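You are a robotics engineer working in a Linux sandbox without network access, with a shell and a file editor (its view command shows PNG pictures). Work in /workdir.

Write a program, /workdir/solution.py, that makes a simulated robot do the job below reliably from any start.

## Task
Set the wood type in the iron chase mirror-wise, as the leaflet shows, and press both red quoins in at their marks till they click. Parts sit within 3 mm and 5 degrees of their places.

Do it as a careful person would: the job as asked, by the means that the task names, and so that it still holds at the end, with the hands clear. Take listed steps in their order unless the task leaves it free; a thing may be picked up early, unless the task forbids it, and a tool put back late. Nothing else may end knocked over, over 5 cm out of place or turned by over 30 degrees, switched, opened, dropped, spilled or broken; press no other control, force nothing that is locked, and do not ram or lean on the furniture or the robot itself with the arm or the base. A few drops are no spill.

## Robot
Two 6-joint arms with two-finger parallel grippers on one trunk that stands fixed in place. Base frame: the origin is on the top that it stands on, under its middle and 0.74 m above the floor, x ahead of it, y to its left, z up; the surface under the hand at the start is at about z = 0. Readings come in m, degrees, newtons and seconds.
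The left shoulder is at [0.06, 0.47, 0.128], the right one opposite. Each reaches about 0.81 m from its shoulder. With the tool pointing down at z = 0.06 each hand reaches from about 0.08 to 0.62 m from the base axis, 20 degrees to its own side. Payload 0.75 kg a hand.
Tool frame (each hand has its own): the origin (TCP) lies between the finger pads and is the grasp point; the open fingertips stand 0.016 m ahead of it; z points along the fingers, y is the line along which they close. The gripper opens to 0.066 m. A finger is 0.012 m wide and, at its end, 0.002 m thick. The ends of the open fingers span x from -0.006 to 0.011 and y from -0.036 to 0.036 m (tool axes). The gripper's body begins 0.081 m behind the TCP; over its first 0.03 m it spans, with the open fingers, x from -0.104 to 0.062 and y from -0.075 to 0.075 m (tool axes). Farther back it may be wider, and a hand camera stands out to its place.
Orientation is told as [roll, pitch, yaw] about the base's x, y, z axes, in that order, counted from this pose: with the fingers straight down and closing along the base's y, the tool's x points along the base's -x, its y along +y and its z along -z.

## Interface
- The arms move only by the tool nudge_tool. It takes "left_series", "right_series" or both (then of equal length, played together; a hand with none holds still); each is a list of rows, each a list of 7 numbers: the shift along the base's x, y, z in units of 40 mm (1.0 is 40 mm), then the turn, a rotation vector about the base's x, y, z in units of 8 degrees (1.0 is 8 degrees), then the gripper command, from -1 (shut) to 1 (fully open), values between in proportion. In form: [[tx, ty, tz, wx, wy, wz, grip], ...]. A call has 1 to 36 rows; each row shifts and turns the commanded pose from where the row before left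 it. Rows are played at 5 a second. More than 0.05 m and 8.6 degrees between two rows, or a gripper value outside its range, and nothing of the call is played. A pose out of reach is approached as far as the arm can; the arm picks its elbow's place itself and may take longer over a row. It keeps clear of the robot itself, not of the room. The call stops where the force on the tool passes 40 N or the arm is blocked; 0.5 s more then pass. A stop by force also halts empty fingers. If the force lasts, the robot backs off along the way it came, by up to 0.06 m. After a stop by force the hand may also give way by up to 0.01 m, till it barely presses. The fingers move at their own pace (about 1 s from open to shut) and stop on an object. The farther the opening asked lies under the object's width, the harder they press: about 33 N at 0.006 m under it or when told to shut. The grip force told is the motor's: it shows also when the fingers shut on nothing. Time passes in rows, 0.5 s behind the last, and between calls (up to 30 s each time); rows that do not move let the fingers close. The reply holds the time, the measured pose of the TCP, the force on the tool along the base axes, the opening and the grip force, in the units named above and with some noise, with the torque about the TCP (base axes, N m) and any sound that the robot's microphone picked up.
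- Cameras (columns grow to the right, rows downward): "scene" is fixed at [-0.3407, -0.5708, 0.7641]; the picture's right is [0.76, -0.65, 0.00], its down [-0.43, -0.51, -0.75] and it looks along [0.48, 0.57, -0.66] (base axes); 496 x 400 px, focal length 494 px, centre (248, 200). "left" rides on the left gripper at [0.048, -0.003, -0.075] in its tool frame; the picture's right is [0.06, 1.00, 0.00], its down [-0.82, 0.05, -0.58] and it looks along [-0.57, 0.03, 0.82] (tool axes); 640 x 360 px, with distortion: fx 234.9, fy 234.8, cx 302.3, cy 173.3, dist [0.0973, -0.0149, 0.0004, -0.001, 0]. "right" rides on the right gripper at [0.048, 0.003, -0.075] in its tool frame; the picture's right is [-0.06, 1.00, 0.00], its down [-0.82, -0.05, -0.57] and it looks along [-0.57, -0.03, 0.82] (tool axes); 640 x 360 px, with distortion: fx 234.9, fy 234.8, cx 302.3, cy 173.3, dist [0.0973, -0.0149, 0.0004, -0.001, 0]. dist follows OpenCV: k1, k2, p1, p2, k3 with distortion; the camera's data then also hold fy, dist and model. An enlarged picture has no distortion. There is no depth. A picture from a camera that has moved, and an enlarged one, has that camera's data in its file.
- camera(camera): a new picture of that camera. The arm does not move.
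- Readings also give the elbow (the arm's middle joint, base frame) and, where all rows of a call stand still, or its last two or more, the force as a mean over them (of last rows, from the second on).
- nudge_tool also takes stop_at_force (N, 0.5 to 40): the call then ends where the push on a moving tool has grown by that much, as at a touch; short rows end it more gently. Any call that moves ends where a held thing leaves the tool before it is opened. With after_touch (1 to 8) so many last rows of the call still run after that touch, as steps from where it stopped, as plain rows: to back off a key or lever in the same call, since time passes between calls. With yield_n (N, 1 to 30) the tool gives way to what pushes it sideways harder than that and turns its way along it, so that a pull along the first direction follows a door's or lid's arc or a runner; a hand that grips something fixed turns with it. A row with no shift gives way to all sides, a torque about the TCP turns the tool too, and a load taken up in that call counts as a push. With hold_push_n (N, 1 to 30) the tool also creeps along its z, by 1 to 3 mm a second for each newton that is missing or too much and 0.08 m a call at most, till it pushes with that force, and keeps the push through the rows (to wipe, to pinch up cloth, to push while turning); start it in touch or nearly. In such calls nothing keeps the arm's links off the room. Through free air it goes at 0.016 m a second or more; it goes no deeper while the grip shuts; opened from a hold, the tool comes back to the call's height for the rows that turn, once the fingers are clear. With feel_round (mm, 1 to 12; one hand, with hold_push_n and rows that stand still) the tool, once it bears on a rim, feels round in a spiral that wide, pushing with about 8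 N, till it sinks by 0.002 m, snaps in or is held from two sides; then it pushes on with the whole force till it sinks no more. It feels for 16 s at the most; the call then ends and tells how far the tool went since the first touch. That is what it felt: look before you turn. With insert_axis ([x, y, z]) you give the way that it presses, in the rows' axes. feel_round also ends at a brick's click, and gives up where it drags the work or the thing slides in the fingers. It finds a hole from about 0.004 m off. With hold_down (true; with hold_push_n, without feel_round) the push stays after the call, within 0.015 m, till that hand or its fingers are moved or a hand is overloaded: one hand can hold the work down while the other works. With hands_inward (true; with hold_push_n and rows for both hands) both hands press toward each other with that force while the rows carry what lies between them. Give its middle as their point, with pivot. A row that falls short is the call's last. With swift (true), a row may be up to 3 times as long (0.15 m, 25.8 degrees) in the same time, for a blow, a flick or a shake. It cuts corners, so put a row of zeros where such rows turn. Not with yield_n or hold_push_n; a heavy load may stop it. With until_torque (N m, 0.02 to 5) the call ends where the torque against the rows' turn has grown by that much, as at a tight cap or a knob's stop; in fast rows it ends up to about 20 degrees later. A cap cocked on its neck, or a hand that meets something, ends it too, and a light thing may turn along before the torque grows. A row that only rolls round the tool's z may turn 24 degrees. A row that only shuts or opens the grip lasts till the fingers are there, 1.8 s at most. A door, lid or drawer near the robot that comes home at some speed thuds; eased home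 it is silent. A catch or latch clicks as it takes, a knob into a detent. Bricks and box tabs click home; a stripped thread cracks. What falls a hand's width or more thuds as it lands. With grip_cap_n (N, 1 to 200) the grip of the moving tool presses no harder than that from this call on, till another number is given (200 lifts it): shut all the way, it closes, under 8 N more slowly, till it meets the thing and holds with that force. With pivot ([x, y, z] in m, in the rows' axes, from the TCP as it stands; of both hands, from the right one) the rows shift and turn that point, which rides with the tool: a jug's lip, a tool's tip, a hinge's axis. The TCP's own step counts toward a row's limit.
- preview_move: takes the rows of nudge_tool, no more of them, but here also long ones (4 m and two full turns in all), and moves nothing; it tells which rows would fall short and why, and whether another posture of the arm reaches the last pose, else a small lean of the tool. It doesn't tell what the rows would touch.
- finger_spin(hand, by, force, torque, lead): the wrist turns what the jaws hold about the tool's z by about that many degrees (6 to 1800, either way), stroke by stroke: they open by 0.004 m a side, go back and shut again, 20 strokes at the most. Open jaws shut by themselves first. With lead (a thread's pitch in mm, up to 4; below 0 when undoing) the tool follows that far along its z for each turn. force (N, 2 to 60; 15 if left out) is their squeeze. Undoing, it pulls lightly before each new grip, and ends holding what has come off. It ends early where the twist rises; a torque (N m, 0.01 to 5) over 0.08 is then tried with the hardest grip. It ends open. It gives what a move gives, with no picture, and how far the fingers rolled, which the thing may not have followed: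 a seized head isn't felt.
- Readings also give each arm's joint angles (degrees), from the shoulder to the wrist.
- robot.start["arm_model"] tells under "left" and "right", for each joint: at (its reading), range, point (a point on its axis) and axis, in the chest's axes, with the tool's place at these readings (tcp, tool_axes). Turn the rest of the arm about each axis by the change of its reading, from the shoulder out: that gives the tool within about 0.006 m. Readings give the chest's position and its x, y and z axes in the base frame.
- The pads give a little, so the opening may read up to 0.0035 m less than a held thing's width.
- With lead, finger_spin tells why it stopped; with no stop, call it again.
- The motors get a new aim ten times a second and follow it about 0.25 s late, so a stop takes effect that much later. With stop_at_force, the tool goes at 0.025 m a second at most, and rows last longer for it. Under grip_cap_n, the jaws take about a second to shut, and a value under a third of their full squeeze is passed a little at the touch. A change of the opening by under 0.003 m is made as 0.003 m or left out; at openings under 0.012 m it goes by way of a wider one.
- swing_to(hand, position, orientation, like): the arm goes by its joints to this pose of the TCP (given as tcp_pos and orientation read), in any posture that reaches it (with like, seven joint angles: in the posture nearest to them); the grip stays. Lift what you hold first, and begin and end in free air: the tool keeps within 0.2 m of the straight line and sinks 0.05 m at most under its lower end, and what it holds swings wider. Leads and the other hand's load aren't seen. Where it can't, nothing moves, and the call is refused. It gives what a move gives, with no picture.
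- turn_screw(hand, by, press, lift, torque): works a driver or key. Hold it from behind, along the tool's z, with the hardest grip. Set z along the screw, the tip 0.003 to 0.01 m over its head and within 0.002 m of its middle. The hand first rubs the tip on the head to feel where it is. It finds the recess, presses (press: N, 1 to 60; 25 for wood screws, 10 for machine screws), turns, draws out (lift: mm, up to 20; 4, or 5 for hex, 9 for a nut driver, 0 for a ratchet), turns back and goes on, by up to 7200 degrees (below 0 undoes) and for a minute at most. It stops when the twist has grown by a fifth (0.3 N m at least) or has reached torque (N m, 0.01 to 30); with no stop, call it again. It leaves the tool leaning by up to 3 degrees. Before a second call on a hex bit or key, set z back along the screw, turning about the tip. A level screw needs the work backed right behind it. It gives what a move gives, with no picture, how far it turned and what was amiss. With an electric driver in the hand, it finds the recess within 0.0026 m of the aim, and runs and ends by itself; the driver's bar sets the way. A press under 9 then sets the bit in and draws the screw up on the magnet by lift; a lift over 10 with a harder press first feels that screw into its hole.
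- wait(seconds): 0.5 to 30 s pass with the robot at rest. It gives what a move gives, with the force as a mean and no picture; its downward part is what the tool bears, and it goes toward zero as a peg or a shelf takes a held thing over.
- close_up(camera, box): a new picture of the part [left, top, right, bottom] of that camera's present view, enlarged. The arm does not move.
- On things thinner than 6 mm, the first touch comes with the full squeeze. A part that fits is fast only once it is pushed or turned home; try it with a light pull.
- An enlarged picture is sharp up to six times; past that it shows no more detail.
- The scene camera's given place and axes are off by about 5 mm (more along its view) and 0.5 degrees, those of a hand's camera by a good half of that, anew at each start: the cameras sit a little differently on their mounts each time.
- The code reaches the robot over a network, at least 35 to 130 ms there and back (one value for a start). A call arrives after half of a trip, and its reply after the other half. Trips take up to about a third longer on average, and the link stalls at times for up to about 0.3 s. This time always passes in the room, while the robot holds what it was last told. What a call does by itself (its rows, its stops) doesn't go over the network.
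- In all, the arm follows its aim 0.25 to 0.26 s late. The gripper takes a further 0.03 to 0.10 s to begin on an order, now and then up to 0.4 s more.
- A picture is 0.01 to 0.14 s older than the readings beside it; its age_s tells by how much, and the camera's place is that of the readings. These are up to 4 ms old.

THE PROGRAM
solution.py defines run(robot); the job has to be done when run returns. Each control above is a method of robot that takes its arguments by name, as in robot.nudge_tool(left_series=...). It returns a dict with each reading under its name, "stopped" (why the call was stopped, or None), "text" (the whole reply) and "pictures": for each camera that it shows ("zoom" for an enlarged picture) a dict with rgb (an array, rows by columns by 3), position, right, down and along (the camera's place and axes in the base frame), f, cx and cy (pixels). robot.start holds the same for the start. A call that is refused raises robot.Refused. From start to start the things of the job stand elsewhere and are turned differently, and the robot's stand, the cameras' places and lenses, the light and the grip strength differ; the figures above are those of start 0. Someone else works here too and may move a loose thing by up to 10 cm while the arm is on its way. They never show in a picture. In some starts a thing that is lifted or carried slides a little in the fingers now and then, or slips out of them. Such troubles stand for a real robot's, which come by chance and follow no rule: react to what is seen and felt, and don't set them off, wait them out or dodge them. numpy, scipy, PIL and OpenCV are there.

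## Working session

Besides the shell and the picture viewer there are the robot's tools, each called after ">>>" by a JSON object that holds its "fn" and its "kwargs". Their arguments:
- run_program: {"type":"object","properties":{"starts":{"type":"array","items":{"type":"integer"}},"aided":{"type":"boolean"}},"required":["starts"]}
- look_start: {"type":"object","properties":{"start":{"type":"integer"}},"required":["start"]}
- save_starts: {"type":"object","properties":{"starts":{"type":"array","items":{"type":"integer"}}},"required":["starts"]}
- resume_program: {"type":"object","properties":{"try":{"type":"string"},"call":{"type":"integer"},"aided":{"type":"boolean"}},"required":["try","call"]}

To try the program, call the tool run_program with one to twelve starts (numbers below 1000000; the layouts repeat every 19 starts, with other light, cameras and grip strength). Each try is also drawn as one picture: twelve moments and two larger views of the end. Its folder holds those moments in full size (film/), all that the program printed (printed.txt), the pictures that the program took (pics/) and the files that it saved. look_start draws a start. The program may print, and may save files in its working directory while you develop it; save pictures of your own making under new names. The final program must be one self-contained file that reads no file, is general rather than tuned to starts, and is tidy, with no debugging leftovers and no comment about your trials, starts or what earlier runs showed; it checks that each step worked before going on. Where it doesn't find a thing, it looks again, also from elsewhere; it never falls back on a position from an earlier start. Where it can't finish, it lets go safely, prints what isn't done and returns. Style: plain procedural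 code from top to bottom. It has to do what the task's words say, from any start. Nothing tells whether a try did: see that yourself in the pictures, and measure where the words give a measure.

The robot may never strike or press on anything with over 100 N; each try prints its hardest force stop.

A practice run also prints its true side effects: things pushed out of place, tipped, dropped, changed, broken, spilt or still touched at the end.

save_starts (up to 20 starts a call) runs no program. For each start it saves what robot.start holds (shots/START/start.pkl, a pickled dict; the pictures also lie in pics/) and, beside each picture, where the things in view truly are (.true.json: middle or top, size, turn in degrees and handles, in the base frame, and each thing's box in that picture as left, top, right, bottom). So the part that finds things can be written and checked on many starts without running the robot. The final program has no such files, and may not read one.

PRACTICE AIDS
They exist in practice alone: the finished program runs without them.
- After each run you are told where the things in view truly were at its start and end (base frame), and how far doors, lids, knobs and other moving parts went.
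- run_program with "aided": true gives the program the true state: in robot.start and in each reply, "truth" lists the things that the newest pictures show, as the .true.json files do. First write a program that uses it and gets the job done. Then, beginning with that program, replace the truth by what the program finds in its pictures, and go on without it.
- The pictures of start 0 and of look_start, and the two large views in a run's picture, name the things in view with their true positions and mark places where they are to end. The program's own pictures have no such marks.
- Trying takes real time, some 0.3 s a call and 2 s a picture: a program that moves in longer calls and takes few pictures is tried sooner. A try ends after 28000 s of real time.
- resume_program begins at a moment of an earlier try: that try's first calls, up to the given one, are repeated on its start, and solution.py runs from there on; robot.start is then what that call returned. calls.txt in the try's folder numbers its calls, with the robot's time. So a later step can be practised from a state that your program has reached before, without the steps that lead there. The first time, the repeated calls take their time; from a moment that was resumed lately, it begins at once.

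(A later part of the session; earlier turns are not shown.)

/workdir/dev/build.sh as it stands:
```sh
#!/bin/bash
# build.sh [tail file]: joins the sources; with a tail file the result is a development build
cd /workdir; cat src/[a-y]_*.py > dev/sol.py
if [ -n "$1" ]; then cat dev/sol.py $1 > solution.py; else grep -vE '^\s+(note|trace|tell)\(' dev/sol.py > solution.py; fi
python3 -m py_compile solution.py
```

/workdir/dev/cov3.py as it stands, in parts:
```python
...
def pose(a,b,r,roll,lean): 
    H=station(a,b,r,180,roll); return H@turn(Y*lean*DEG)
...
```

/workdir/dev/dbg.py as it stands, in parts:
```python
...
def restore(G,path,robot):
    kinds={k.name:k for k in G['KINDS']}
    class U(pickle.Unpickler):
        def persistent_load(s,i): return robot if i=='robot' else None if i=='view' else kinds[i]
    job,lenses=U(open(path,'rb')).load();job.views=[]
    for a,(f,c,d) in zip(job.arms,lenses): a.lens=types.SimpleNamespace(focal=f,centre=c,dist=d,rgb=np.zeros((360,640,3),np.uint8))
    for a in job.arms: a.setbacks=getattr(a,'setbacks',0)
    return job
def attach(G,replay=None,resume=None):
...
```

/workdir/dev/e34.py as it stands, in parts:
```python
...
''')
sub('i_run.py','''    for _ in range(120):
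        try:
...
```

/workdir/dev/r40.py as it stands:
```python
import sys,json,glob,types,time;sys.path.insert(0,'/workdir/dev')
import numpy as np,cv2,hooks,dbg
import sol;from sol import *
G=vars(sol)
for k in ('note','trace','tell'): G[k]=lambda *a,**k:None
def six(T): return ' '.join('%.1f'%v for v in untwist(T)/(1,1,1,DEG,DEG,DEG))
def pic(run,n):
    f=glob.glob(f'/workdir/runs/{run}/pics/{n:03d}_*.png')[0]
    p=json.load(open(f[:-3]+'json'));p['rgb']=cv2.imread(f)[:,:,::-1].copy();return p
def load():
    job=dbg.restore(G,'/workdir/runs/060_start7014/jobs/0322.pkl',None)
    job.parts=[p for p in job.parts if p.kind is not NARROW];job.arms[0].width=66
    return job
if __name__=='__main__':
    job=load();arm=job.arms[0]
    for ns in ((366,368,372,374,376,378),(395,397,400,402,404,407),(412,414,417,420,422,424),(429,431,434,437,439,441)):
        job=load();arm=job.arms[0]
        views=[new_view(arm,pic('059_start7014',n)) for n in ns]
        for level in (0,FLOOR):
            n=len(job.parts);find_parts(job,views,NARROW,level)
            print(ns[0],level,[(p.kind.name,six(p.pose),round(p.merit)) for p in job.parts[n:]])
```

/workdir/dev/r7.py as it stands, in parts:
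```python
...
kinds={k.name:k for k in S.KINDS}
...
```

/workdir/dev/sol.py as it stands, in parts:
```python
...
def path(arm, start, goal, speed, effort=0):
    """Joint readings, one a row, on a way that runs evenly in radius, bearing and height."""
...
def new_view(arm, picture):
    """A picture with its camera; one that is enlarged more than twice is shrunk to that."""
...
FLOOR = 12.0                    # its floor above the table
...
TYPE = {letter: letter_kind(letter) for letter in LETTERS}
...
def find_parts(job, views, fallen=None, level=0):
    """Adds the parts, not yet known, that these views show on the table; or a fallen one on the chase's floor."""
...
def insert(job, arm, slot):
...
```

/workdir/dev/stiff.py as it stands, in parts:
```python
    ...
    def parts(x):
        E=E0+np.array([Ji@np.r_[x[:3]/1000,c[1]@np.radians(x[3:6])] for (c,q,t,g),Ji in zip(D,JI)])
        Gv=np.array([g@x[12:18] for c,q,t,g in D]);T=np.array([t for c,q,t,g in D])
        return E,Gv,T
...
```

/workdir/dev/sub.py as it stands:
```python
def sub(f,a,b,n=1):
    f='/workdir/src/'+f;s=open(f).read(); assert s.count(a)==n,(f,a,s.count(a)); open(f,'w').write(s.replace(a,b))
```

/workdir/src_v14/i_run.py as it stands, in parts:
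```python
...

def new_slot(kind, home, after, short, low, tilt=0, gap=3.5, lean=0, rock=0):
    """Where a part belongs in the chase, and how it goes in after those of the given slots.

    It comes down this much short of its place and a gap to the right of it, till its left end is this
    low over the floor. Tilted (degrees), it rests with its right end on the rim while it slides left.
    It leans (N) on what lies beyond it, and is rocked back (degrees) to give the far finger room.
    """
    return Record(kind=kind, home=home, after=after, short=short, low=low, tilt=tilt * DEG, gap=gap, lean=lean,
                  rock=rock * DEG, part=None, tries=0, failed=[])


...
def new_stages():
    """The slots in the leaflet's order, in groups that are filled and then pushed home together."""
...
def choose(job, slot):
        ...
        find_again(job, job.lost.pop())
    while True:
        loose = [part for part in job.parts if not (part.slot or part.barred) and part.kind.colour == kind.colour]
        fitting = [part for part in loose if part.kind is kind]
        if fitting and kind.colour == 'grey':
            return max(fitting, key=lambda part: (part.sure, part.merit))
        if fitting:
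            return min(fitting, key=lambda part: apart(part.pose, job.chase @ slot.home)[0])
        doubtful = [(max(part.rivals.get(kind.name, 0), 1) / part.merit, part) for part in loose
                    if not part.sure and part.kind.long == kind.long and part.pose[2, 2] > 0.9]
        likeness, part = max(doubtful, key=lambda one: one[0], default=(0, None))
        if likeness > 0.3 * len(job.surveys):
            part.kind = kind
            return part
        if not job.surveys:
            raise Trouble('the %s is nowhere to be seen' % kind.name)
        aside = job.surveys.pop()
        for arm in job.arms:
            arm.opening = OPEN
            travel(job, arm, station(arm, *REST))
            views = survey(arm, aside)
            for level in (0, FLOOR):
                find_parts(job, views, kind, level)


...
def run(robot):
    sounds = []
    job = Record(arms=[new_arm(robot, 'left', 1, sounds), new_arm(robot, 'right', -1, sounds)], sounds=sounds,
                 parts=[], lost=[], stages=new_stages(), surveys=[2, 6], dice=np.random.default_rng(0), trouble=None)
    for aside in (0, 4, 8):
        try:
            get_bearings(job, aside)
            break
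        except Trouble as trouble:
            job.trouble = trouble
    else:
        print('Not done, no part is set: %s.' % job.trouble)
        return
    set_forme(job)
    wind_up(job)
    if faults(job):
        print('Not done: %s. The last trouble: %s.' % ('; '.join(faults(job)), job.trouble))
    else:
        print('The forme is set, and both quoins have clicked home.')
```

View /workdir/view/a.png

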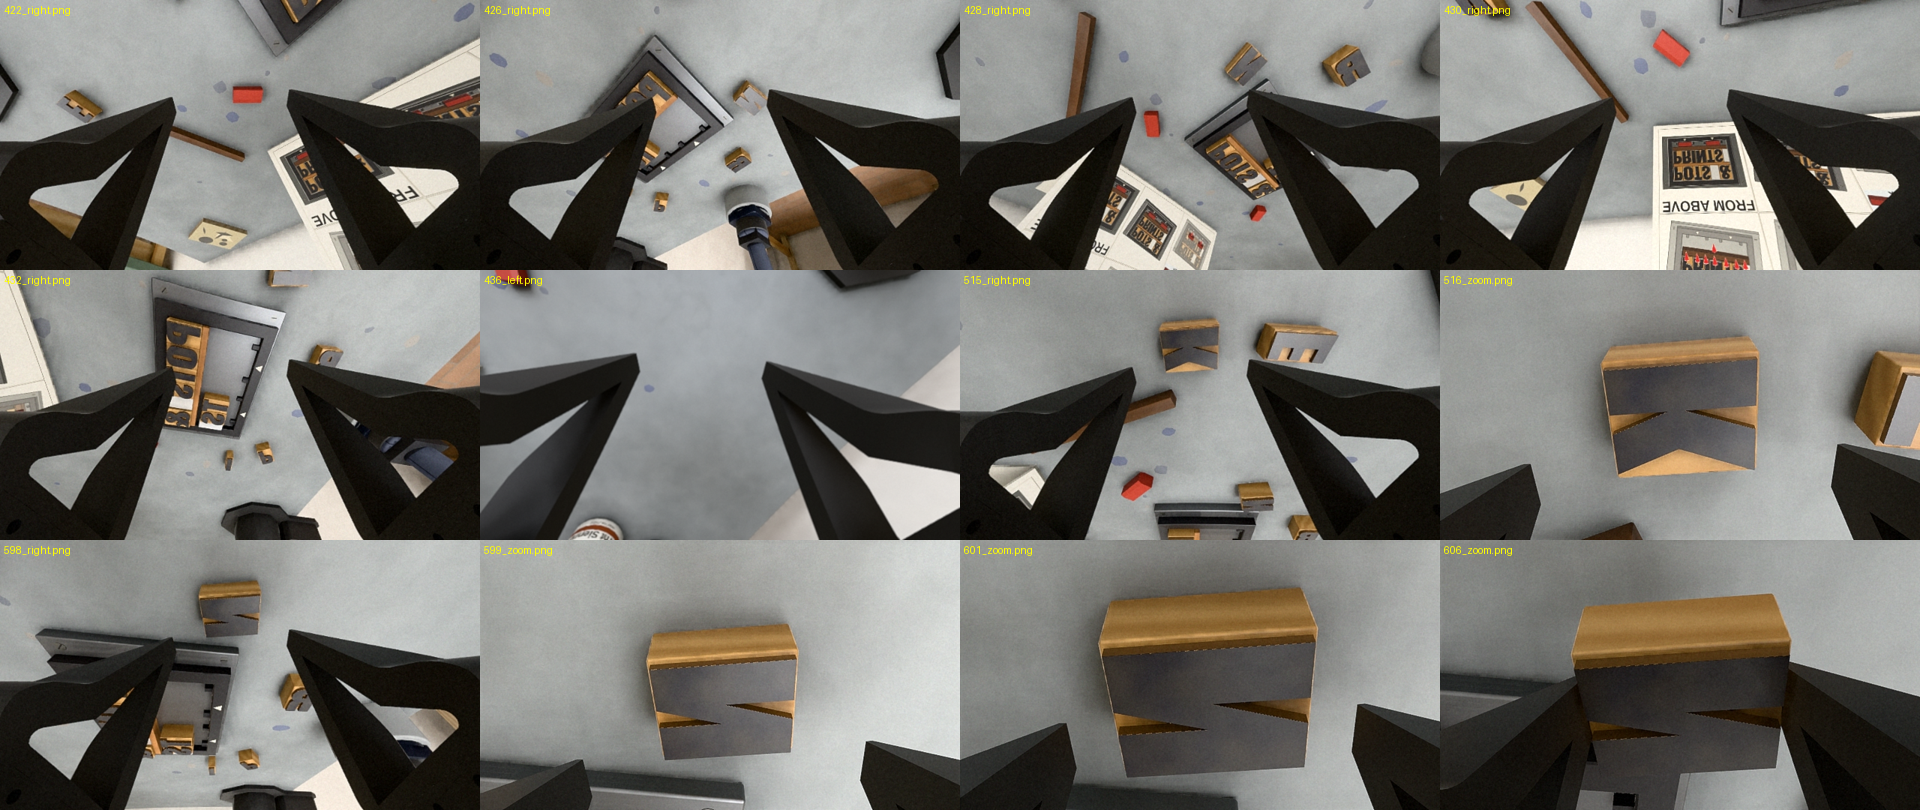

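```bash
cd /workdir; cat dev/t4.py; cat > dev/t18.py <<'E'


import sys; sys.path.insert(0,'/workdir/dev')
import hooks, dbg
_choose=choose
def choose(job,slot):
    part=_choose(job,slot)
    print('choose',slot.kind.name,'surveys',len(job.surveys),[(p.kind.name[-6:],p.pose[:3,3].round().tolist(),p.sure,round(p.merit),{k[-3:]:round(v) for k,v in p.rivals.items()}) for p in job.parts if not p.slot and p.kind.colour=='wood' and not p.kind.long] if slot.kind is TYPE['N'] else '')
    return part
dbg.attach(globals())
E
dev/build.sh dev/t18.py
```

```text
import sys; sys.path.insert(0,'/workdir/dev')
import hooks, dbg
dbg.attach(globals())
```

>>> {"fn": "run_program", "kwargs": {"starts": [7024]}}

```text
start 7024: the program ran to its end; ended at 1226 s after 638 calls; force stops 0; side effects: none; picture: runs/066_start7024/film.png
truly, at the start (base frame, m): letter p block middle [0.272, -0.323, 0.012], turned 4.0 degrees; letter o block middle [0.289, 0.399, 0.012], turned -164.0 degrees; letter t block middle [0.189, -0.184, 0.012], turned 108.0 degrees; letter s block middle [0.316, 0.327, 0.012], turned -59.0 degrees; wide spacer middle [0.37, 0.481, 0.008], turned -93.0 degrees; ampersand block middle [0.138, 0.043, 0.012], turned 108.0 degrees; thin reglet middle [0.093, 0.261, 0.008], turned -16.0 degrees; letter p block middle [0.137, 0.148, 0.012], turned 33.0 degrees; letter r block middle [0.123, -0.069, 0.012], turned -177.0 degrees; letter i block middle [0.208, 0.189, 0.012], turned -174.0 degrees; letter n block middle [0.312, -0.162, 0.012], turned -78.0 degrees; letter t block middle [0.035, 0.165, 0.012], turned 146.0 degrees; letter s block middle [0.169, -0.243, 0.012], turned 12.0 degrees; narrow spacer middle [0.43, 0.076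, 0.008], turned 46.0 degrees; thick reglet middle [0.405, -0.303, 0.008], turned -159.0 degrees; wedge quoin middle [0.39, 0.178, 0.008], turned 36.0 degrees
truly, at the end (base frame, m): letter p block middle [0.325, -0.072, 0.024], turned -90.0 degrees; letter o block middle [0.325, -0.042, 0.024], turned -90.0 degrees; letter t block middle [0.325, -0.014, 0.024], turned -90.0 degrees; letter s block middle [0.274, 0.057, 0.024], turned -90.0 degrees; wide spacer middle [0.325, 0.038, 0.02], turned 90.0 degrees; ampersand block middle [0.325, 0.068, 0.024], turned -90.0 degrees; thin reglet middle [0.3, 0.0, 0.02], turned 90.0 degrees; letter p block middle [0.274, -0.072, 0.024], turned -90.0 degrees; letter r block middle [0.274, -0.044, 0.024], turned -90.0 degrees; letter i block middle [0.274, -0.021, 0.024], turned 90.0 degrees; letter n block middle [0.274, 0.002, 0.024], turned -90.0 degrees; letter t block middle [0.274, 0.031, 0.024], turned -90.0 degrees; letter s block middle [0.325, 0.012, 0.024], turned -90.0 degrees; narrow spacer middle [0.274, 0.078, 0.02], turned -90.0 degrees; thick reglet middle [0.247, 0.0, 0.02], turned -90.0 degrees; wedge quoin middle [0.232, 0.045, 0.023], turned 90.0 degrees
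[112] choose letter & surveys 2 
[136] choose wide spacer surveys 2 
[160] choose letter S surveys 2 
[188] choose letter T surveys 2 
[211] choose letter O surveys 2 
[235] choose letter P surveys 2 
[259] choose thin reglet surveys 2 
[298] choose narrow spacer surveys 2 
[321] choose letter S surveys 2 
[344] choose letter T surveys 2 
[367] choose letter N surveys 2 [('tter N', [309.0, -167.0, 0.0], False, 390, {'r K': 191, 'r N': 390}), ('tter E', [223.0, -388.0, 0.0], False, 421, {'r P': 190, 'r E': 421, 'r I': 116, 'r T': 111}), ('tter K', [301.0, -389.0, 0.0], False, 445, {'r R': 123, 'r I': 163, 'r K': 445, 'r N': 152}), ('tter R', [122.0, -70.0, 0.0], False, 391, {'r O': 94, 'r N': 103, 'r R': 391, 'r K': 160, 'r P': 159}), ('tter I', [210.0, 184.0, 0.0], False, 157, {'r T': -112, 'r P': -63, 'r I': 157, 'r K': -110, 'r E': -95}), ('tter P', [137.0, 144.0, 0.0], False, 315, {'r S': 38, 'r P': 315, 'r K': 45, 'r R': 93, 'r I': 61})]
[391] choose letter I surveys 2 
[414] choose letter R surveys 2 
[440] choose letter P surveys 2 
[506] choose thick reglet surveys 2 
[541] choose quoin surveys 2 
[560] choose quoin surveys 2 
[584] choose quoin surveys 2 
[604] choose quoin surveys 2 
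[638] The forme is set, and both quoins have clicked home.
```

```bash
cd /workdir; cp final_v3.py solution.py; grep -E "Trouble|choose letter N|identify letter [NKE]" runs/066_start7024/dbg.txt | cut -c1-900
```

```text
[367] !! choose letter N surveys 2 [('tter N', [309.0, -167.0, 0.0], False, 390, {'r K': 191, 'r N': 390}), ('tter E', [223.0, -388.0, 0.0], False, 421, {'r P': 190, 'r E': 421, 'r I': 116, 'r T': 111}), ('tter K', [301.0, -389.0, 0.0], False, 445, {'r R': 123, 'r I': 163, 'r K': 445, 'r N': 152}), ('tter R', [122.0, -70.0, 0.0], False, 391, {'r O': 94, 'r N': 103, 'r R': 391, 'r K': 160, 'r P': 159}), ('tter I', [210.0, 184.0, 0.0], False, 157, {'r T': -112, 'r P': -63, 'r I': 157, 'r K': -110, 'r E': -95}), ('tter P', [137.0, 144.0, 0.0], False, 315, {'r S': 38, 'r P': 315, 'r K': 45, 'r R': 93, 'r I': 61})]
[371]     identify letter N share 0.84 n 438 strain 0.4 | 309.7 -168.7 0.5 0.1 -0.1 -79.0
```

```bash
cd /workdir; cat > dev/r43.py <<'E'
import sys;sys.path.insert(0,'/workdir/dev')
from r40 import *
import os
def load():
    job=dbg.restore(G,'/workdir/runs/066_start7024/jobs/0367.pkl',None)
    job.parts=[p for p in job.parts if p.kind is not TYPE['N']]
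    for a in job.arms:a.width=66
    return job
def view(job,n):
    f=glob.glob(f'/workdir/runs/065_start7024/pics/{n:03d}_*.png')[0]
    return new_view(job.arms['right' in f],pic('065_start7024',n))
def show(ps): return [(p.kind.name,six(p.pose),round(p.merit),{k[-2:]:round(v) for k,v in p.rivals.items()}) for p in ps]
if __name__=='__main__':
    job=load()
    allp=sorted(int(os.path.basename(f)[:3]) for f in glob.glob('/workdir/runs/065_start7024/pics/*t.png'))
    rec=sol.recognise
    def recognise(job,views,points,kinds,level,fallen):
        p=rec(job,views,points,kinds,level,fallen)
        if kinds and kinds[0].colour=='wood': print('   rec',points.mean(0).round(),len(points),[v.n for v in views],show([p]) if p else None)
        return p
    sol.recognise=recognise
    for lo,hi,fallen in ((417,417,None),(420,432,TYPE['N']),(436,472,TYPE['N']),(476,511,TYPE['N']),(515,515,None),(520,555,TYPE['N']),(559,595,TYPE['N'])):
        views=[]
        for n in allp:
            if lo<=n<=hi: views.append(view(job,n));views[-1].n=n
        for level in (0,FLOOR)[:1+bool(fallen)]:
            n=len(job.parts);sol.find_parts(job,views,fallen,level)
            print(lo,level,show(job.parts[n:]))
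E
timeout 550 python3 dev/r43.py
```

```text
   rec [ 222. -178.   12.] 580 [417] [('letter T', '214.4 -170.0 0.2 0.7 0.3 -80.6', 59, {' I': 53, ' E': 56, ' T': 59})]
417 0 [('letter T', '214.4 -170.0 0.2 0.7 0.3 -80.6', 59, {' I': 53, ' E': 56, ' T': 59})]
420 0 []
420 12.0 []
436 0 []
436 12.0 []
   rec [ 600. -533.   12.] 7487 [507, 476, 511] None
   rec [ 600. -527.   12.] 4437 [511, 505] None
476 0 []
476 12.0 []
515 0 []
520 0 []
520 12.0 []
   rec [ 600. -536.   12.] 8039 [590, 559, 595] None
   rec [ 603. -535.   12.] 6348 [595, 588] None
559 0 []
559 12.0 []
```

```bash
cd /workdir; python3 - <<'E'
import sys; sys.path.insert(0,'dev')
from sub import sub
sub('i_run.py', "max(part.rivals.get(kind.name, 0), 1) / part.merit", "max(part.rivals.get(kind.name, 0), FAINT) / part.merit")
sub('i_run.py', """def new_slot(kind, home,""", """FAINT = 50          # a fit of no more merit than this says nothing of a part's kind


def new_slot(kind, home,""")
sub('i_run.py', "part=None, tries=0, failed=[])", "part=None, tries=0, failed=[], surveys=[2, 6])")
sub('i_run.py', "0.3 * len(job.surveys)", "0.3 * len(slot.surveys)")
sub('i_run.py', "if not job.surveys:", "if not slot.surveys:")
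sub('i_run.py', "aside = job.surveys.pop()", "aside = slot.surveys.pop()")
sub('i_run.py', "stages=new_stages(), surveys=[2, 6], dice", "stages=new_stages(), dice")
E
dev/build.sh; grep -n "surveys\|FAINT" solution.py; diff final_v3.py solution.py | wc -l; awk 'length>120' solution.py | wc -l; grep -cE "note\(|trace\(|tell\(|job_chase|dbg|hooks|open\(|pickle|truth" solution.py
cat > dev/r44.py <<'E'
import sys;sys.path.insert(0,'/workdir/dev')
from r43 import *
job=load();sol.find_parts(job,[view(job,417)])
slot=next(s for st in job.stages for s in st.slots if s.kind is TYPE['N']);slot.surveys=[2,6]
print(show([sol.choose(job,slot)]),slot.surveys)
E
python3 dev/r44.py; cp solution.py final_v4.py; cp -r src src_v15
```

```text
1856:FAINT = 50          # a fit of no more merit than this says nothing of a part's kind
1867:                  rock=rock * DEG, part=None, tries=0, failed=[], surveys=[2, 6])
1932:        doubtful = [(max(part.rivals.get(kind.name, 0), FAINT) / part.merit, part) for part in loose
1935:        if likeness > 0.3 * len(slot.surveys):
1938:        if not slot.surveys:
1940:        aside = slot.surveys.pop()
28
0
0
[('letter N', '214.4 -170.0 0.2 0.7 0.3 -80.6', 59, {' I': 53, ' E': 56, ' T': 59})] [2, 6]
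```

>>> {"fn": "run_program", "kwargs": {"starts": [7032,7033,7034,7035,7036,7037,7038,7039,7040,7041,7042,7043]}}

```text
start 7032: the program ran to its end; ended at 1410 s after 723 calls; force stops 0; side effects: none; picture: runs/067_start7032/film.png
truly, at the start (base frame, m): letter p block middle [0.448, -0.219, 0.012], turned 69.0 degrees; letter o block middle [0.323, 0.286, 0.012], turned 79.0 degrees; letter t block middle [0.093, -0.188, 0.012], turned -149.0 degrees; letter s block middle [0.175, 0.159, 0.012], turned -116.0 degrees; wide spacer middle [0.449, 0.076, 0.008], turned 168.0 degrees; ampersand block middle [0.479, -0.011, 0.012], turned -33.0 degrees; thin reglet middle [0.365, 0.193, 0.008], turned 39.0 degrees; letter p block middle [0.135, 0.297, 0.012], turned -143.0 degrees; letter r block middle [0.16, -0.331, 0.012], turned 9.0 degrees; letter i block middle [0.239, 0.253, 0.012], turned 145.0 degrees; letter n block middle [0.123, -0.01, 0.012], turned -165.0 degrees; letter t block middle [0.478, 0.175, 0.012], turned -30.0 degrees; letter s block middle [0.317, -0.298, 0.012], turned 150.0 degrees; narrow spacer middle [0.128, 0.097, 0.008], turned 71.0 degrees; thick reglet middle [0.378, -0.316, 0.008], turned -98.0 degrees; wedge quoin middle [0.413, -0.042, 0.008], turned 129.0 degrees
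truly, at the end (base frame, m): letter p block middle [0.325, -0.072, 0.024], turned -90.0 degrees; letter o block middle [0.325, -0.042, 0.024], turned -90.0 degrees; letter t block middle [0.274, 0.031, 0.024], turned -90.0 degrees; letter s block middle [0.325, 0.011, 0.024], turned -90.0 degrees; wide spacer middle [0.325, 0.037, 0.02], turned -90.0 degrees; ampersand block middle [0.325, 0.068, 0.024], turned -90.0 degrees; thin reglet middle [0.3, 0.0, 0.02], turned -90.0 degrees; letter p block middle [0.274, -0.072, 0.024], turned -90.0 degrees; letter r block middle [0.274, -0.043, 0.024], turned -90.0 degrees; letter i block middle [0.274, -0.021, 0.024], turned 90.0 degrees; letter n block middle [0.274, 0.002, 0.024], turned -90.0 degrees; letter t block middle [0.325, -0.014, 0.024], turned -90.0 degrees; letter s block middle [0.274, 0.057, 0.024], turned -90.0 degrees; narrow spacer middle [0.274, 0.078, 0.02], turned 90.0 degrees; thick reglet middle [0.247, 0.0, 0.02], turned -90.0 degrees; wedge quoin middle [0.232, 0.045, 0.023], turned 90.0 degrees
The forme is set, and both quoins have clicked home.

start 7033: the program ran to its end; ended at 1312 s after 685 calls; force stops 0; side effects: none; picture: runs/067_start7033/film.png
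truly, at the start (base frame, m): letter p block middle [0.402, 0.0, 0.012], turned -166.0 degrees; letter o block middle [0.256, -0.187, 0.012], turned 82.0 degrees; letter t block middle [0.029, -0.251, 0.012], turned 1.0 degrees; letter s block middle [0.258, 0.451, 0.012], turned -44.0 degrees; wide spacer middle [0.34, 0.256, 0.008], turned 25.0 degrees; ampersand block middle [0.467, -0.056, 0.012], turned 140.0 degrees; thin reglet middle [0.169, 0.196, 0.008], turned -144.0 degrees; letter p block middle [0.043, 0.31, 0.012], turned -30.0 degrees; letter r block middle [0.526, -0.254, 0.012], turned -118.0 degrees; letter i block middle [0.132, -0.018, 0.012], turned 99.0 degrees; letter n block middle [0.046, -0.161, 0.012], turned -177.0 degrees; letter t block middle [0.345, 0.19, 0.012], turned 0.0 degrees; letter s block middle [0.299, -0.292, 0.012], turned 43.0 degrees; narrow spacer middle [0.397, 0.294, 0.008], turned -141.0 degrees; thick reglet middle [0.383, -0.261, 0.008], turned 84.0 degrees; wedge quoin middle [0.438, 0.173, 0.008], turned 149.0 degrees
truly, at the end (base frame, m): letter p block middle [0.325, -0.072, 0.024], turned -90.0 degrees; letter o block middle [0.325, -0.042, 0.024], turned 90.0 degrees; letter t block middle [0.274, 0.031, 0.024], turned -90.0 degrees; letter s block middle [0.274, 0.057, 0.024], turned -90.0 degrees; wide spacer middle [0.325, 0.038, 0.02], turned -90.0 degrees; ampersand block middle [0.325, 0.068, 0.024], turned -90.0 degrees; thin reglet middle [0.3, 0.0, 0.02], turned -90.0 degrees; letter p block middle [0.274, -0.072, 0.024], turned -90.0 degrees; letter r block middle [0.274, -0.043, 0.024], turned -90.0 degrees; letter i block middle [0.274, -0.021, 0.024], turned 90.0 degrees; letter n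 block middle [0.274, 0.002, 0.024], turned -90.0 degrees; letter t block middle [0.325, -0.014, 0.024], turned -90.0 degrees; letter s block middle [0.325, 0.012, 0.024], turned -90.0 degrees; narrow spacer middle [0.274, 0.078, 0.02], turned 90.0 degrees; thick reglet middle [0.247, 0.0, 0.02], turned -90.0 degrees; wedge quoin middle [0.232, -0.045, 0.023], turned 90.0 degrees
The forme is set, and both quoins have clicked home.

start 7034: the program ran to its end; ended at 1290 s after 691 calls; force stops 0; side effects: none; picture: runs/067_start7034/film.png
truly, at the start (base frame, m): letter p block middle [0.118, -0.015, 0.012], turned -54.0 degrees; letter o block middle [0.428, 0.399, 0.012], turned 123.0 degrees; letter t block middle [0.465, -0.147, 0.012], turned 57.0 degrees; letter s block middle [0.065, 0.125, 0.012], turned 108.0 degrees; wide spacer middle [0.46, 0.136, 0.008], turned -43.0 degrees; ampersand block middle [0.238, -0.27, 0.012], turned -114.0 degrees; thin reglet middle [0.281, 0.341, 0.008], turned 180.0 degrees; letter p block middle [0.26, 0.246, 0.012], turned 31.0 degrees; letter r block middle [0.464, -0.282, 0.012], turned -45.0 degrees; letter i block middle [0.392, 0.229, 0.012], turned 163.0 degrees; letter n block middle [0.27, -0.183, 0.012], turned -63.0 degrees; letter t block middle [0.316, 0.392, 0.012], turned -26.0 degrees; letter s block middle [0.161, -0.091, 0.012], turned 13.0 degrees; narrow spacer middle [0.136, 0.08, 0.008], turned -140.0 degrees; thick reglet middle [0.36, -0.262, 0.008], turned -83.0 degrees; wedge quoin middle [0.411, 0.053, 0.008], turned -64.0 degrees
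truly, at the end (base frame, m): letter p block middle [0.325, -0.072, 0.024], turned -90.0 degrees; letter o block middle [0.325, -0.043, 0.024], turned 90.0 degrees; letter t block middle [0.325, -0.015, 0.024], turned -90.0 degrees; letter s block middle [0.274, 0.057, 0.024], turned -90.0 degrees; wide spacer middle [0.325, 0.037, 0.02], turned -90.0 degrees; ampersand block middle [0.325, 0.068, 0.024], turned -90.0 degrees; thin reglet middle [0.3, 0.0, 0.02], turned 90.0 degrees; letter p block middle [0.274, -0.072, 0.024], turned -90.0 degrees; letter r block middle [0.274, -0.043, 0.024], turned -90.0 degrees; letter i block middle [0.274, -0.022, 0.024], turned 90.0 degrees; letter n block middle [0.274, 0.002, 0.024], turned -90.0 degrees; letter t block middle [0.274, 0.031, 0.024], turned -90.0 degrees; letter s block middle [0.325, 0.011, 0.024], turned -90.0 degrees; narrow spacer middle [0.274, 0.078, 0.02], turned 90.0 degrees; thick reglet middle [0.247, 0.0, 0.02], turned 90.0 degrees; wedge quoin middle [0.232, 0.045, 0.023], turned 90.0 degrees
The forme is set, and both quoins have clicked home.

start 7035: the program ran to its end; ended at 1396 s after 736 calls; force stops 0; side effects: none; picture: runs/067_start7035/film.png
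truly, at the start (base frame, m): letter p block middle [0.223, -0.188, 0.012], turned 102.0 degrees; letter o block middle [0.253, 0.351, 0.012], turned 111.0 degrees; letter t block middle [0.368, -0.101, 0.012], turned -67.0 degrees; letter s block middle [0.061, 0.271, 0.012], turned 98.0 degrees; wide spacer middle [0.232, 0.272, 0.008], turned 72.0 degrees; ampersand block middle [0.418, 0.11, 0.012], turned -18.0 degrees; thin reglet middle [0.38, 0.316, 0.008], turned -93.0 degrees; letter p block middle [0.244, 0.536, 0.012], turned 77.0 degrees; letter r block middle [0.124, -0.024, 0.012], turned -13.0 degrees; letter i block middle [0.456, 0.244, 0.012], turned -125.0 degrees; letter n block middle [0.449, -0.059, 0.012], turned 56.0 degrees; letter t block middle [0.148, 0.115, 0.012], turned -70.0 degrees; letter s block middle [0.133, -0.175, 0.012], turned -33.0 degrees; narrow spacer middle [0.335, 0.381, 0.008], turned 20.0 degrees; thick reglet middle [0.458, -0.222, 0.008], turned 44.0 degrees; wedge quoin middle [0.455, 0.175, 0.008], turned -154.0 degrees
truly, at the end (base frame, m): letter p block middle [0.325, -0.022, 0.024], turned -90.0 degrees; letter o block middle [0.325, 0.008, 0.024], turned -90.0 degrees; letter t block middle [0.325, 0.036, 0.024], turned -90.0 degrees; letter s block middle [0.274, 0.107, 0.024], turned -90.0 degrees; wide spacer middle [0.325, 0.088, 0.02], turned -90.0 degrees; ampersand block middle [0.325, 0.118, 0.024], turned -90.0 degrees; thin reglet middle [0.3, 0.05, 0.02], turned 90.0 degrees; letter p block middle [0.274, -0.022, 0.024], turned -90.0 degrees; letter r block middle [0.274, 0.006, 0.024], turned -90.0 degrees; letter i block middle [0.274, 0.028, 0.024], turned 90.0 degrees; letter n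 block middle [0.274, 0.052, 0.024], turned -90.0 degrees; letter t block middle [0.274, 0.081, 0.024], turned -90.0 degrees; letter s block middle [0.325, 0.061, 0.024], turned -90.0 degrees; narrow spacer middle [0.274, 0.128, 0.02], turned -90.0 degrees; thick reglet middle [0.247, 0.05, 0.02], turned 90.0 degrees; wedge quoin middle [0.232, 0.005, 0.023], turned 90.0 degrees
The forme is set, and both quoins have clicked home.

start 7036: the program ran to its end; ended at 1286 s after 663 calls; force stops 0; side effects: none; picture: runs/067_start7036/film.png
truly, at the start (base frame, m): letter p block middle [0.458, -0.266, 0.012], turned -179.0 degrees; letter o block middle [0.176, 0.303, 0.012], turned -3.0 degrees; letter t block middle [0.252, -0.237, 0.012], turned -179.0 degrees; letter s block middle [0.447, 0.303, 0.012], turned 95.0 degrees; wide spacer middle [0.413, 0.37, 0.008], turned -107.0 degrees; ampersand block middle [0.069, -0.199, 0.012], turned -66.0 degrees; thin reglet middle [0.428, 0.182, 0.008], turned 63.0 degrees; letter p block middle [0.109, -0.092, 0.012], turned 138.0 degrees; letter r block middle [0.451, -0.346, 0.012], turned -142.0 degrees; letter i block middle [0.365, 0.298, 0.012], turned 78.0 degrees; letter n block middle [0.165, -0.266, 0.012], turned 104.0 degrees; letter t block middle [0.096, 0.257, 0.012], turned 26.0 degrees; letter s block middle [0.163, -0.175, 0.012], turned 61.0 degrees; narrow spacer middle [0.319, 0.369, 0.008], turned -131.0 degrees; thick reglet middle [0.338, -0.294, 0.008], turned -76.0 degrees; wedge quoin middle [0.433, -0.048, 0.008], turned -132.0 degrees
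truly, at the end (base frame, m): letter p block middle [0.325, -0.122, 0.024], turned -90.0 degrees; letter o block middle [0.325, -0.093, 0.024], turned 90.0 degrees; letter t block middle [0.325, -0.065, 0.024], turned -90.0 degrees; letter s block middle [0.274, 0.007, 0.024], turned -90.0 degrees; wide spacer middle [0.325, -0.013, 0.02], turned -90.0 degrees; ampersand block middle [0.325, 0.018, 0.024], turned -90.0 degrees; thin reglet middle [0.3, -0.05, 0.02], turned 90.0 degrees; letter p block middle [0.274, -0.122, 0.024], turned -90.0 degrees; letter r block middle [0.274, -0.093, 0.024], turned -90.0 degrees; letter i block middle [0.274, -0.071, 0.024], turned -90.0 degrees; letter n block middle [0.274, -0.048, 0.024], turned -90.0 degrees; letter t block middle [0.274, -0.019, 0.024], turned -90.0 degrees; letter s block middle [0.325, -0.039, 0.024], turned -90.0 degrees; narrow spacer middle [0.274, 0.028, 0.02], turned 90.0 degrees; thick reglet middle [0.247, -0.05, 0.02], turned -90.0 degrees; wedge quoin middle [0.232, -0.005, 0.023], turned -90.0 degrees
The forme is set, and both quoins have clicked home.

start 7037: the program ran to its end; ended at 1491 s after 813 calls; force stops 0; side effects: none; picture: runs/067_start7037/film.png
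truly, at the start (base frame, m): letter p block middle [0.06, -0.328, 0.012], turned -147.0 degrees; letter o block middle [0.33, 0.422, 0.012], turned 82.0 degrees; letter t block middle [0.085, -0.223, 0.012], turned 150.0 degrees; letter s block middle [0.336, 0.201, 0.012], turned -8.0 degrees; wide spacer middle [0.464, -0.028, 0.008], turned -72.0 degrees; ampersand block middle [0.122, -0.143, 0.012], turned 111.0 degrees; thin reglet middle [0.396, 0.339, 0.008], turned -92.0 degrees; letter p block middle [0.148, 0.372, 0.012], turned 16.0 degrees; letter r block middle [0.48, -0.199, 0.012], turned 143.0 degrees; letter i block middle [0.158, 0.014, 0.012], turned 3.0 degrees; letter n block middle [0.362, -0.237, 0.012], turned -4.0 degrees; letter t block middle [0.445, 0.237, 0.012], turned 148.0 degrees; letter s block middle [0.258, -0.256, 0.012], turned 171.0 degrees; narrow spacer middle [0.241, 0.247, 0.008], turned -70.0 degrees; thick reglet middle [0.36, -0.318, 0.008], turned -3.0 degrees; wedge quoin middle [0.494, 0.097, 0.008], turned 75.0 degrees
truly, at the end (base frame, m): letter p block middle [0.325, -0.072, 0.024], turned -90.0 degrees; letter o block middle [0.325, -0.043, 0.024], turned -90.0 degrees; letter t block middle [0.274, 0.031, 0.024], turned -90.0 degrees; letter s block middle [0.325, 0.011, 0.024], turned -90.0 degrees; wide spacer middle [0.325, 0.037, 0.02], turned -90.0 degrees; ampersand block middle [0.325, 0.068, 0.024], turned -90.0 degrees; thin reglet middle [0.3, 0.0, 0.02], turned 90.0 degrees; letter p block middle [0.274, -0.072, 0.024], turned -90.0 degrees; letter r block middle [0.274, -0.043, 0.024], turned -90.0 degrees; letter i block middle [0.274, -0.021, 0.024], turned -90.0 degrees; letter n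 block middle [0.274, 0.002, 0.024], turned -90.0 degrees; letter t block middle [0.325, -0.015, 0.024], turned -90.0 degrees; letter s block middle [0.274, 0.057, 0.024], turned -90.0 degrees; narrow spacer middle [0.274, 0.078, 0.02], turned -90.0 degrees; thick reglet middle [0.247, 0.0, 0.02], turned 90.0 degrees; wedge quoin middle [0.232, -0.045, 0.023], turned 90.0 degrees
The forme is set, and both quoins have clicked home.

start 7038: the program ran to its end; ended at 1370 s after 687 calls; force stops 0; side effects: none; picture: runs/067_start7038/film.png
truly, at the start (base frame, m): letter p block middle [0.268, -0.215, 0.012], turned 152.0 degrees; letter o block middle [0.328, 0.3, 0.012], turned 130.0 degrees; letter t block middle [0.384, -0.184, 0.012], turned -60.0 degrees; letter s block middle [0.158, 0.315, 0.012], turned -119.0 degrees; wide spacer middle [0.032, 0.276, 0.008], turned -137.0 degrees; ampersand block middle [0.111, -0.129, 0.012], turned 51.0 degrees; thin reglet middle [0.185, 0.215, 0.008], turned -17.0 degrees; letter p block middle [0.458, 0.118, 0.012], turned -16.0 degrees; letter r block middle [0.107, -0.223, 0.012], turned -137.0 degrees; letter i block middle [0.317, 0.202, 0.012], turned -82.0 degrees; letter n block middle [0.461, -0.22, 0.012], turned -104.0 degrees; letter t block middle [0.22, 0.382, 0.012], turned -86.0 degrees; letter s block middle [0.388, -0.276, 0.012], turned 159.0 degrees; narrow spacer middle [0.392, 0.191, 0.008], turned -87.0 degrees; thick reglet middle [0.473, -0.013, 0.008], turned 95.0 degrees; wedge quoin middle [0.393, 0.116, 0.008], turned -86.0 degrees
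truly, at the end (base frame, m): letter p block middle [0.325, -0.072, 0.024], turned -90.0 degrees; letter o block middle [0.325, -0.042, 0.024], turned -90.0 degrees; letter t block middle [0.325, -0.014, 0.024], turned -90.0 degrees; letter s block middle [0.274, 0.057, 0.024], turned -90.0 degrees; wide spacer middle [0.325, 0.038, 0.02], turned -90.0 degrees; ampersand block middle [0.325, 0.068, 0.024], turned -90.0 degrees; thin reglet middle [0.3, 0.0, 0.02], turned 90.0 degrees; letter p block middle [0.274, -0.072, 0.024], turned -90.0 degrees; letter r block middle [0.274, -0.043, 0.024], turned -90.0 degrees; letter i block middle [0.274, -0.021, 0.024], turned -90.0 degrees; letter n block middle [0.274, 0.002, 0.024], turned -90.0 degrees; letter t block middle [0.274, 0.031, 0.024], turned -90.0 degrees; letter s block middle [0.325, 0.012, 0.024], turned -90.0 degrees; narrow spacer middle [0.274, 0.078, 0.02], turned -90.0 degrees; thick reglet middle [0.247, 0.0, 0.02], turned -90.0 degrees; wedge quoin middle [0.232, 0.045, 0.023], turned 90.0 degrees
The forme is set, and both quoins have clicked home.

start 7039: the program ran to its end; ended at 1359 s after 757 calls; force stops 0; side effects: none; picture: runs/067_start7039/film.png
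truly, at the start (base frame, m): letter p block middle [0.47, -0.204, 0.012], turned 119.0 degrees; letter o block middle [0.132, -0.094, 0.012], turned 89.0 degrees; letter t block middle [0.197, -0.422, 0.012], turned 80.0 degrees; letter s block middle [0.341, 0.128, 0.012], turned -98.0 degrees; wide spacer middle [0.228, 0.226, 0.008], turned -39.0 degrees; ampersand block middle [0.128, -0.219, 0.012], turned 158.0 degrees; thin reglet middle [0.324, 0.172, 0.008], turned -175.0 degrees; letter p block middle [0.201, 0.094, 0.012], turned 128.0 degrees; letter r block middle [0.333, -0.306, 0.012], turned 85.0 degrees; letter i block middle [0.103, 0.335, 0.012], turned -25.0 degrees; letter n block middle [0.217, -0.311, 0.012], turned 9.0 degrees; letter t block middle [0.488, 0.134, 0.012], turned -24.0 degrees; letter s block middle [0.047, -0.256, 0.012], turned 150.0 degrees; narrow spacer middle [0.279, 0.341, 0.008], turned -28.0 degrees; thick reglet middle [0.439, -0.417, 0.008], turned -18.0 degrees; wedge quoin middle [0.482, -0.113, 0.008], turned 102.0 degrees
truly, at the end (base frame, m): letter p block middle [0.325, -0.172, 0.024], turned -90.0 degrees; letter o block middle [0.325, -0.142, 0.024], turned 90.0 degrees; letter t block middle [0.274, -0.069, 0.024], turned -90.0 degrees; letter s block middle [0.325, -0.089, 0.024], turned -90.0 degrees; wide spacer middle [0.325, -0.063, 0.02], turned -90.0 degrees; ampersand block middle [0.325, -0.032, 0.024], turned -90.0 degrees; thin reglet middle [0.3, -0.1, 0.02], turned -90.0 degrees; letter p block middle [0.274, -0.172, 0.024], turned -90.0 degrees; letter r block middle [0.274, -0.143, 0.024], turned -90.0 degrees; letter i block middle [0.274, -0.121, 0.024], turned 90.0 degrees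; letter n block middle [0.274, -0.098, 0.024], turned -90.0 degrees; letter t block middle [0.325, -0.114, 0.024], turned -90.0 degrees; letter s block middle [0.274, -0.043, 0.024], turned -90.0 degrees; narrow spacer middle [0.274, -0.022, 0.02], turned -90.0 degrees; thick reglet middle [0.247, -0.1, 0.02], turned 90.0 degrees; wedge quoin middle [0.232, -0.055, 0.023], turned 90.0 degrees
The forme is set, and both quoins have clicked home.

start 7040: the program ran to its end; ended at 1286 s after 685 calls; force stops 0; side effects: none; picture: runs/067_start7040/film.png
truly, at the start (base frame, m): letter p block middle [0.324, -0.28, 0.012], turned -153.0 degrees; letter o block middle [0.165, -0.068, 0.012], turned -50.0 degrees; letter t block middle [0.435, -0.332, 0.012], turned -107.0 degrees; letter s block middle [0.265, 0.248, 0.012], turned -113.0 degrees; wide spacer middle [0.125, 0.212, 0.008], turned -64.0 degrees; ampersand block middle [0.145, -0.135, 0.012], turned 16.0 degrees; thin reglet middle [0.363, 0.327, 0.008], turned 81.0 degrees; letter p block middle [0.149, 0.332, 0.012], turned 146.0 degrees; letter r block middle [0.023, -0.147, 0.012], turned 0.0 degrees; letter i block middle [0.157, 0.001, 0.012], turned -32.0 degrees; letter n block middle [0.445, 0.033, 0.012], turned -52.0 degrees; letter t block middle [0.42, 0.286, 0.012], turned -155.0 degrees; letter s block middle [0.057, -0.325, 0.012], turned -44.0 degrees; narrow spacer middle [0.259, 0.387, 0.008], turned -9.0 degrees; thick reglet middle [0.396, -0.165, 0.008], turned -162.0 degrees; wedge quoin middle [0.381, 0.159, 0.008], turned -99.0 degrees
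truly, at the end (base frame, m): letter p block middle [0.325, -0.072, 0.024], turned -90.0 degrees; letter o block middle [0.325, -0.042, 0.024], turned -90.0 degrees; letter t block middle [0.274, 0.031, 0.024], turned -90.0 degrees; letter s block middle [0.325, 0.012, 0.024], turned -90.0 degrees; wide spacer middle [0.325, 0.038, 0.02], turned -90.0 degrees; ampersand block middle [0.325, 0.068, 0.024], turned -90.0 degrees; thin reglet middle [0.3, 0.0, 0.02], turned 90.0 degrees; letter p block middle [0.274, -0.072, 0.024], turned -90.0 degrees; letter r block middle [0.274, -0.043, 0.024], turned -90.0 degrees; letter i block middle [0.274, -0.021, 0.024], turned -90.0 degrees; letter n block middle [0.274, 0.002, 0.024], turned -90.0 degrees; letter t block middle [0.325, -0.014, 0.024], turned -90.0 degrees; letter s block middle [0.274, 0.057, 0.024], turned -90.0 degrees; narrow spacer middle [0.274, 0.078, 0.02], turned -90.0 degrees; thick reglet middle [0.247, 0.0, 0.02], turned -90.0 degrees; wedge quoin middle [0.232, 0.045, 0.023], turned 90.0 degrees
The forme is set, and both quoins have clicked home.

start 7041: the program ran to its end; ended at 1513 s after 851 calls; force stops 0; side effects: none; picture: runs/067_start7041/film.png
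truly, at the start (base frame, m): letter p block middle [0.079, -0.274, 0.012], turned -81.0 degrees; letter o block middle [0.361, 0.14, 0.012], turned 6.0 degrees; letter t block middle [0.313, -0.296, 0.012], turned -27.0 degrees; letter s block middle [0.434, 0.073, 0.012], turned 49.0 degrees; wide spacer middle [0.079, -0.031, 0.008], turned -152.0 degrees; ampersand block middle [0.374, -0.386, 0.012], turned 105.0 degrees; thin reglet middle [0.156, 0.276, 0.008], turned -42.0 degrees; letter p block middle [0.23, 0.073, 0.012], turned -52.0 degrees; letter r block middle [0.151, -0.192, 0.012], turned 7.0 degrees; letter i block middle [0.081, -0.112, 0.012], turned 155.0 degrees; letter n block middle [0.441, -0.366, 0.012], turned -7.0 degrees; letter t block middle [0.255, 0.156, 0.012], turned 115.0 degrees; letter s block middle [0.384, -0.281, 0.012], turned -153.0 degrees; narrow spacer middle [0.082, 0.053, 0.008], turned -31.0 degrees; thick reglet middle [0.555, -0.39, 0.008], turned -71.0 degrees; wedge quoin middle [0.44, -0.119, 0.008], turned 131.0 degrees
truly, at the end (base frame, m): letter p block middle [0.274, -0.172, 0.024], turned -90.0 degrees; letter o block middle [0.325, -0.142, 0.024], turned 90.0 degrees; letter t block middle [0.325, -0.114, 0.024], turned -90.0 degrees; letter s block middle [0.325, -0.088, 0.024], turned -90.0 degrees; wide spacer middle [0.325, -0.062, 0.02], turned -90.0 degrees; ampersand block middle [0.325, -0.032, 0.024], turned -90.0 degrees; thin reglet middle [0.3, -0.1, 0.02], turned -90.0 degrees; letter p block middle [0.325, -0.172, 0.024], turned -90.0 degrees; letter r block middle [0.274, -0.143, 0.024], turned -90.0 degrees; letter i block middle [0.274, -0.121, 0.024], turned -90.0 degrees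; letter n block middle [0.274, -0.098, 0.024], turned -90.0 degrees; letter t block middle [0.274, -0.069, 0.024], turned -90.0 degrees; letter s block middle [0.274, -0.043, 0.024], turned -90.0 degrees; narrow spacer middle [0.274, -0.022, 0.02], turned -90.0 degrees; thick reglet middle [0.247, -0.1, 0.02], turned 90.0 degrees; wedge quoin middle [0.232, -0.055, 0.023], turned 90.0 degrees
Not done: the thin reglet is not in its place. The last trouble: the right arm was stopped: out of reach.

start 7042: the program ran to its end; ended at 1424 s after 774 calls; force stops 0; side effects: none; picture: runs/067_start7042/film.png
truly, at the start (base frame, m): letter p block middle [0.273, -0.315, 0.012], turned -15.0 degrees; letter o block middle [0.434, 0.303, 0.012], turned 132.0 degrees; letter t block middle [0.411, -0.386, 0.012], turned -51.0 degrees; letter s block middle [0.263, 0.196, 0.012], turned 146.0 degrees; ampersand block middle [0.1, -0.104, 0.012], turned -147.0 degrees; thin reglet middle [0.399, 0.214, 0.008], turned 29.0 degrees; letter p block middle [0.192, 0.102, 0.012], turned -142.0 degrees; letter r block middle [0.351, -0.311, 0.012], turned 116.0 degrees; letter i block middle [0.252, 0.107, 0.012], turned -172.0 degrees; letter n block middle [0.195, -0.296, 0.012], turned 120.0 degrees; letter t block middle [0.344, 0.094, 0.012], turned -92.0 degrees; letter s block middle [0.12, -0.348, 0.012], turned -28.0 degrees; narrow spacer middle [0.128, 0.052, 0.008], turned 10.0 degrees; thick reglet middle [0.48, -0.33, 0.008], turned 179.0 degrees; wedge quoin middle [0.405, 0.058, 0.008], turned 64.0 degrees; wedge quoin middle [0.44, -0.198, 0.008], turned 76.0 degrees
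truly, at the end (base frame, m): letter p block middle [0.325, -0.172, 0.024], turned -90.0 degrees; letter o block middle [0.325, -0.142, 0.024], turned -90.0 degrees; letter t block middle [0.274, -0.069, 0.024], turned -90.0 degrees; letter s block middle [0.325, -0.088, 0.024], turned -90.0 degrees; wide spacer middle [0.325, -0.062, 0.02], turned 90.0 degrees; ampersand block middle [0.325, -0.032, 0.024], turned -90.0 degrees; thin reglet middle [0.3, -0.1, 0.02], turned 90.0 degrees; letter p block middle [0.274, -0.172, 0.024], turned -90.0 degrees; letter r block middle [0.274, -0.143, 0.024], turned -90.0 degrees; letter i block middle [0.274, -0.121, 0.024], turned -90.0 degrees; letter n block middle [0.274, -0.098, 0.024], turned -90.0 degrees; letter t block middle [0.325, -0.114, 0.024], turned -90.0 degrees; letter s block middle [0.274, -0.043, 0.024], turned -90.0 degrees; narrow spacer middle [0.274, -0.022, 0.02], turned -90.0 degrees; thick reglet middle [0.247, -0.1, 0.02], turned -90.0 degrees; wedge quoin middle [0.232, -0.145, 0.023], turned 90.0 degrees
The forme is set, and both quoins have clicked home.

start 7043: the program ran to its end; ended at 1559 s after 769 calls; force stops 0; side effects: none; picture: runs/067_start7043/film.png
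truly, at the start (base frame, m): letter p block middle [0.272, -0.323, 0.012], turned 4.0 degrees; letter o block middle [0.289, 0.399, 0.012], turned -164.0 degrees; letter t block middle [0.189, -0.184, 0.012], turned 108.0 degrees; letter s block middle [0.316, 0.327, 0.012], turned -59.0 degrees; wide spacer middle [0.37, 0.481, 0.008], turned -93.0 degrees; ampersand block middle [0.138, 0.043, 0.012], turned 108.0 degrees; thin reglet middle [0.093, 0.261, 0.008], turned -16.0 degrees; letter p block middle [0.137, 0.148, 0.012], turned 33.0 degrees; letter r block middle [0.123, -0.069, 0.012], turned -177.0 degrees; letter i block middle [0.208, 0.189, 0.012], turned -174.0 degrees; letter n block middle [0.312, -0.162, 0.012], turned -78.0 degrees; letter t block middle [0.035, 0.165, 0.012], turned 147.0 degrees; letter s block middle [0.169, -0.243, 0.012], turned 12.0 degrees; narrow spacer middle [0.43, 0.076, 0.008], turned 46.0 degrees; thick reglet middle [0.405, -0.302, 0.008], turned -159.0 degrees; wedge quoin middle [0.39, 0.178, 0.008], turned 36.0 degrees
truly, at the end (base frame, m): letter p block middle [0.325, -0.072, 0.024], turned -90.0 degrees; letter o block middle [0.325, -0.042, 0.024], turned -90.0 degrees; letter t block middle [0.325, -0.014, 0.024], turned -90.0 degrees; letter s block middle [0.274, 0.057, 0.024], turned -90.0 degrees; wide spacer middle [0.325, 0.037, 0.02], turned 90.0 degrees; ampersand block middle [0.325, 0.068, 0.024], turned -90.0 degrees; thin reglet middle [0.3, 0.0, 0.02], turned -90.0 degrees; letter p block middle [0.274, -0.072, 0.024], turned -90.0 degrees; letter r block middle [0.274, -0.043, 0.024], turned -90.0 degrees; letter i block middle [0.274, -0.021, 0.024], turned 90.0 degrees; letter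 n block middle [0.274, 0.002, 0.024], turned -90.0 degrees; letter t block middle [0.274, 0.031, 0.024], turned -90.0 degrees; letter s block middle [0.325, 0.011, 0.024], turned -90.0 degrees; narrow spacer middle [0.274, 0.078, 0.02], turned -90.0 degrees; thick reglet middle [0.247, 0.0, 0.02], turned -90.0 degrees; wedge quoin middle [0.232, 0.045, 0.023], turned 90.0 degrees
The forme is set, and both quoins have clicked home.
```

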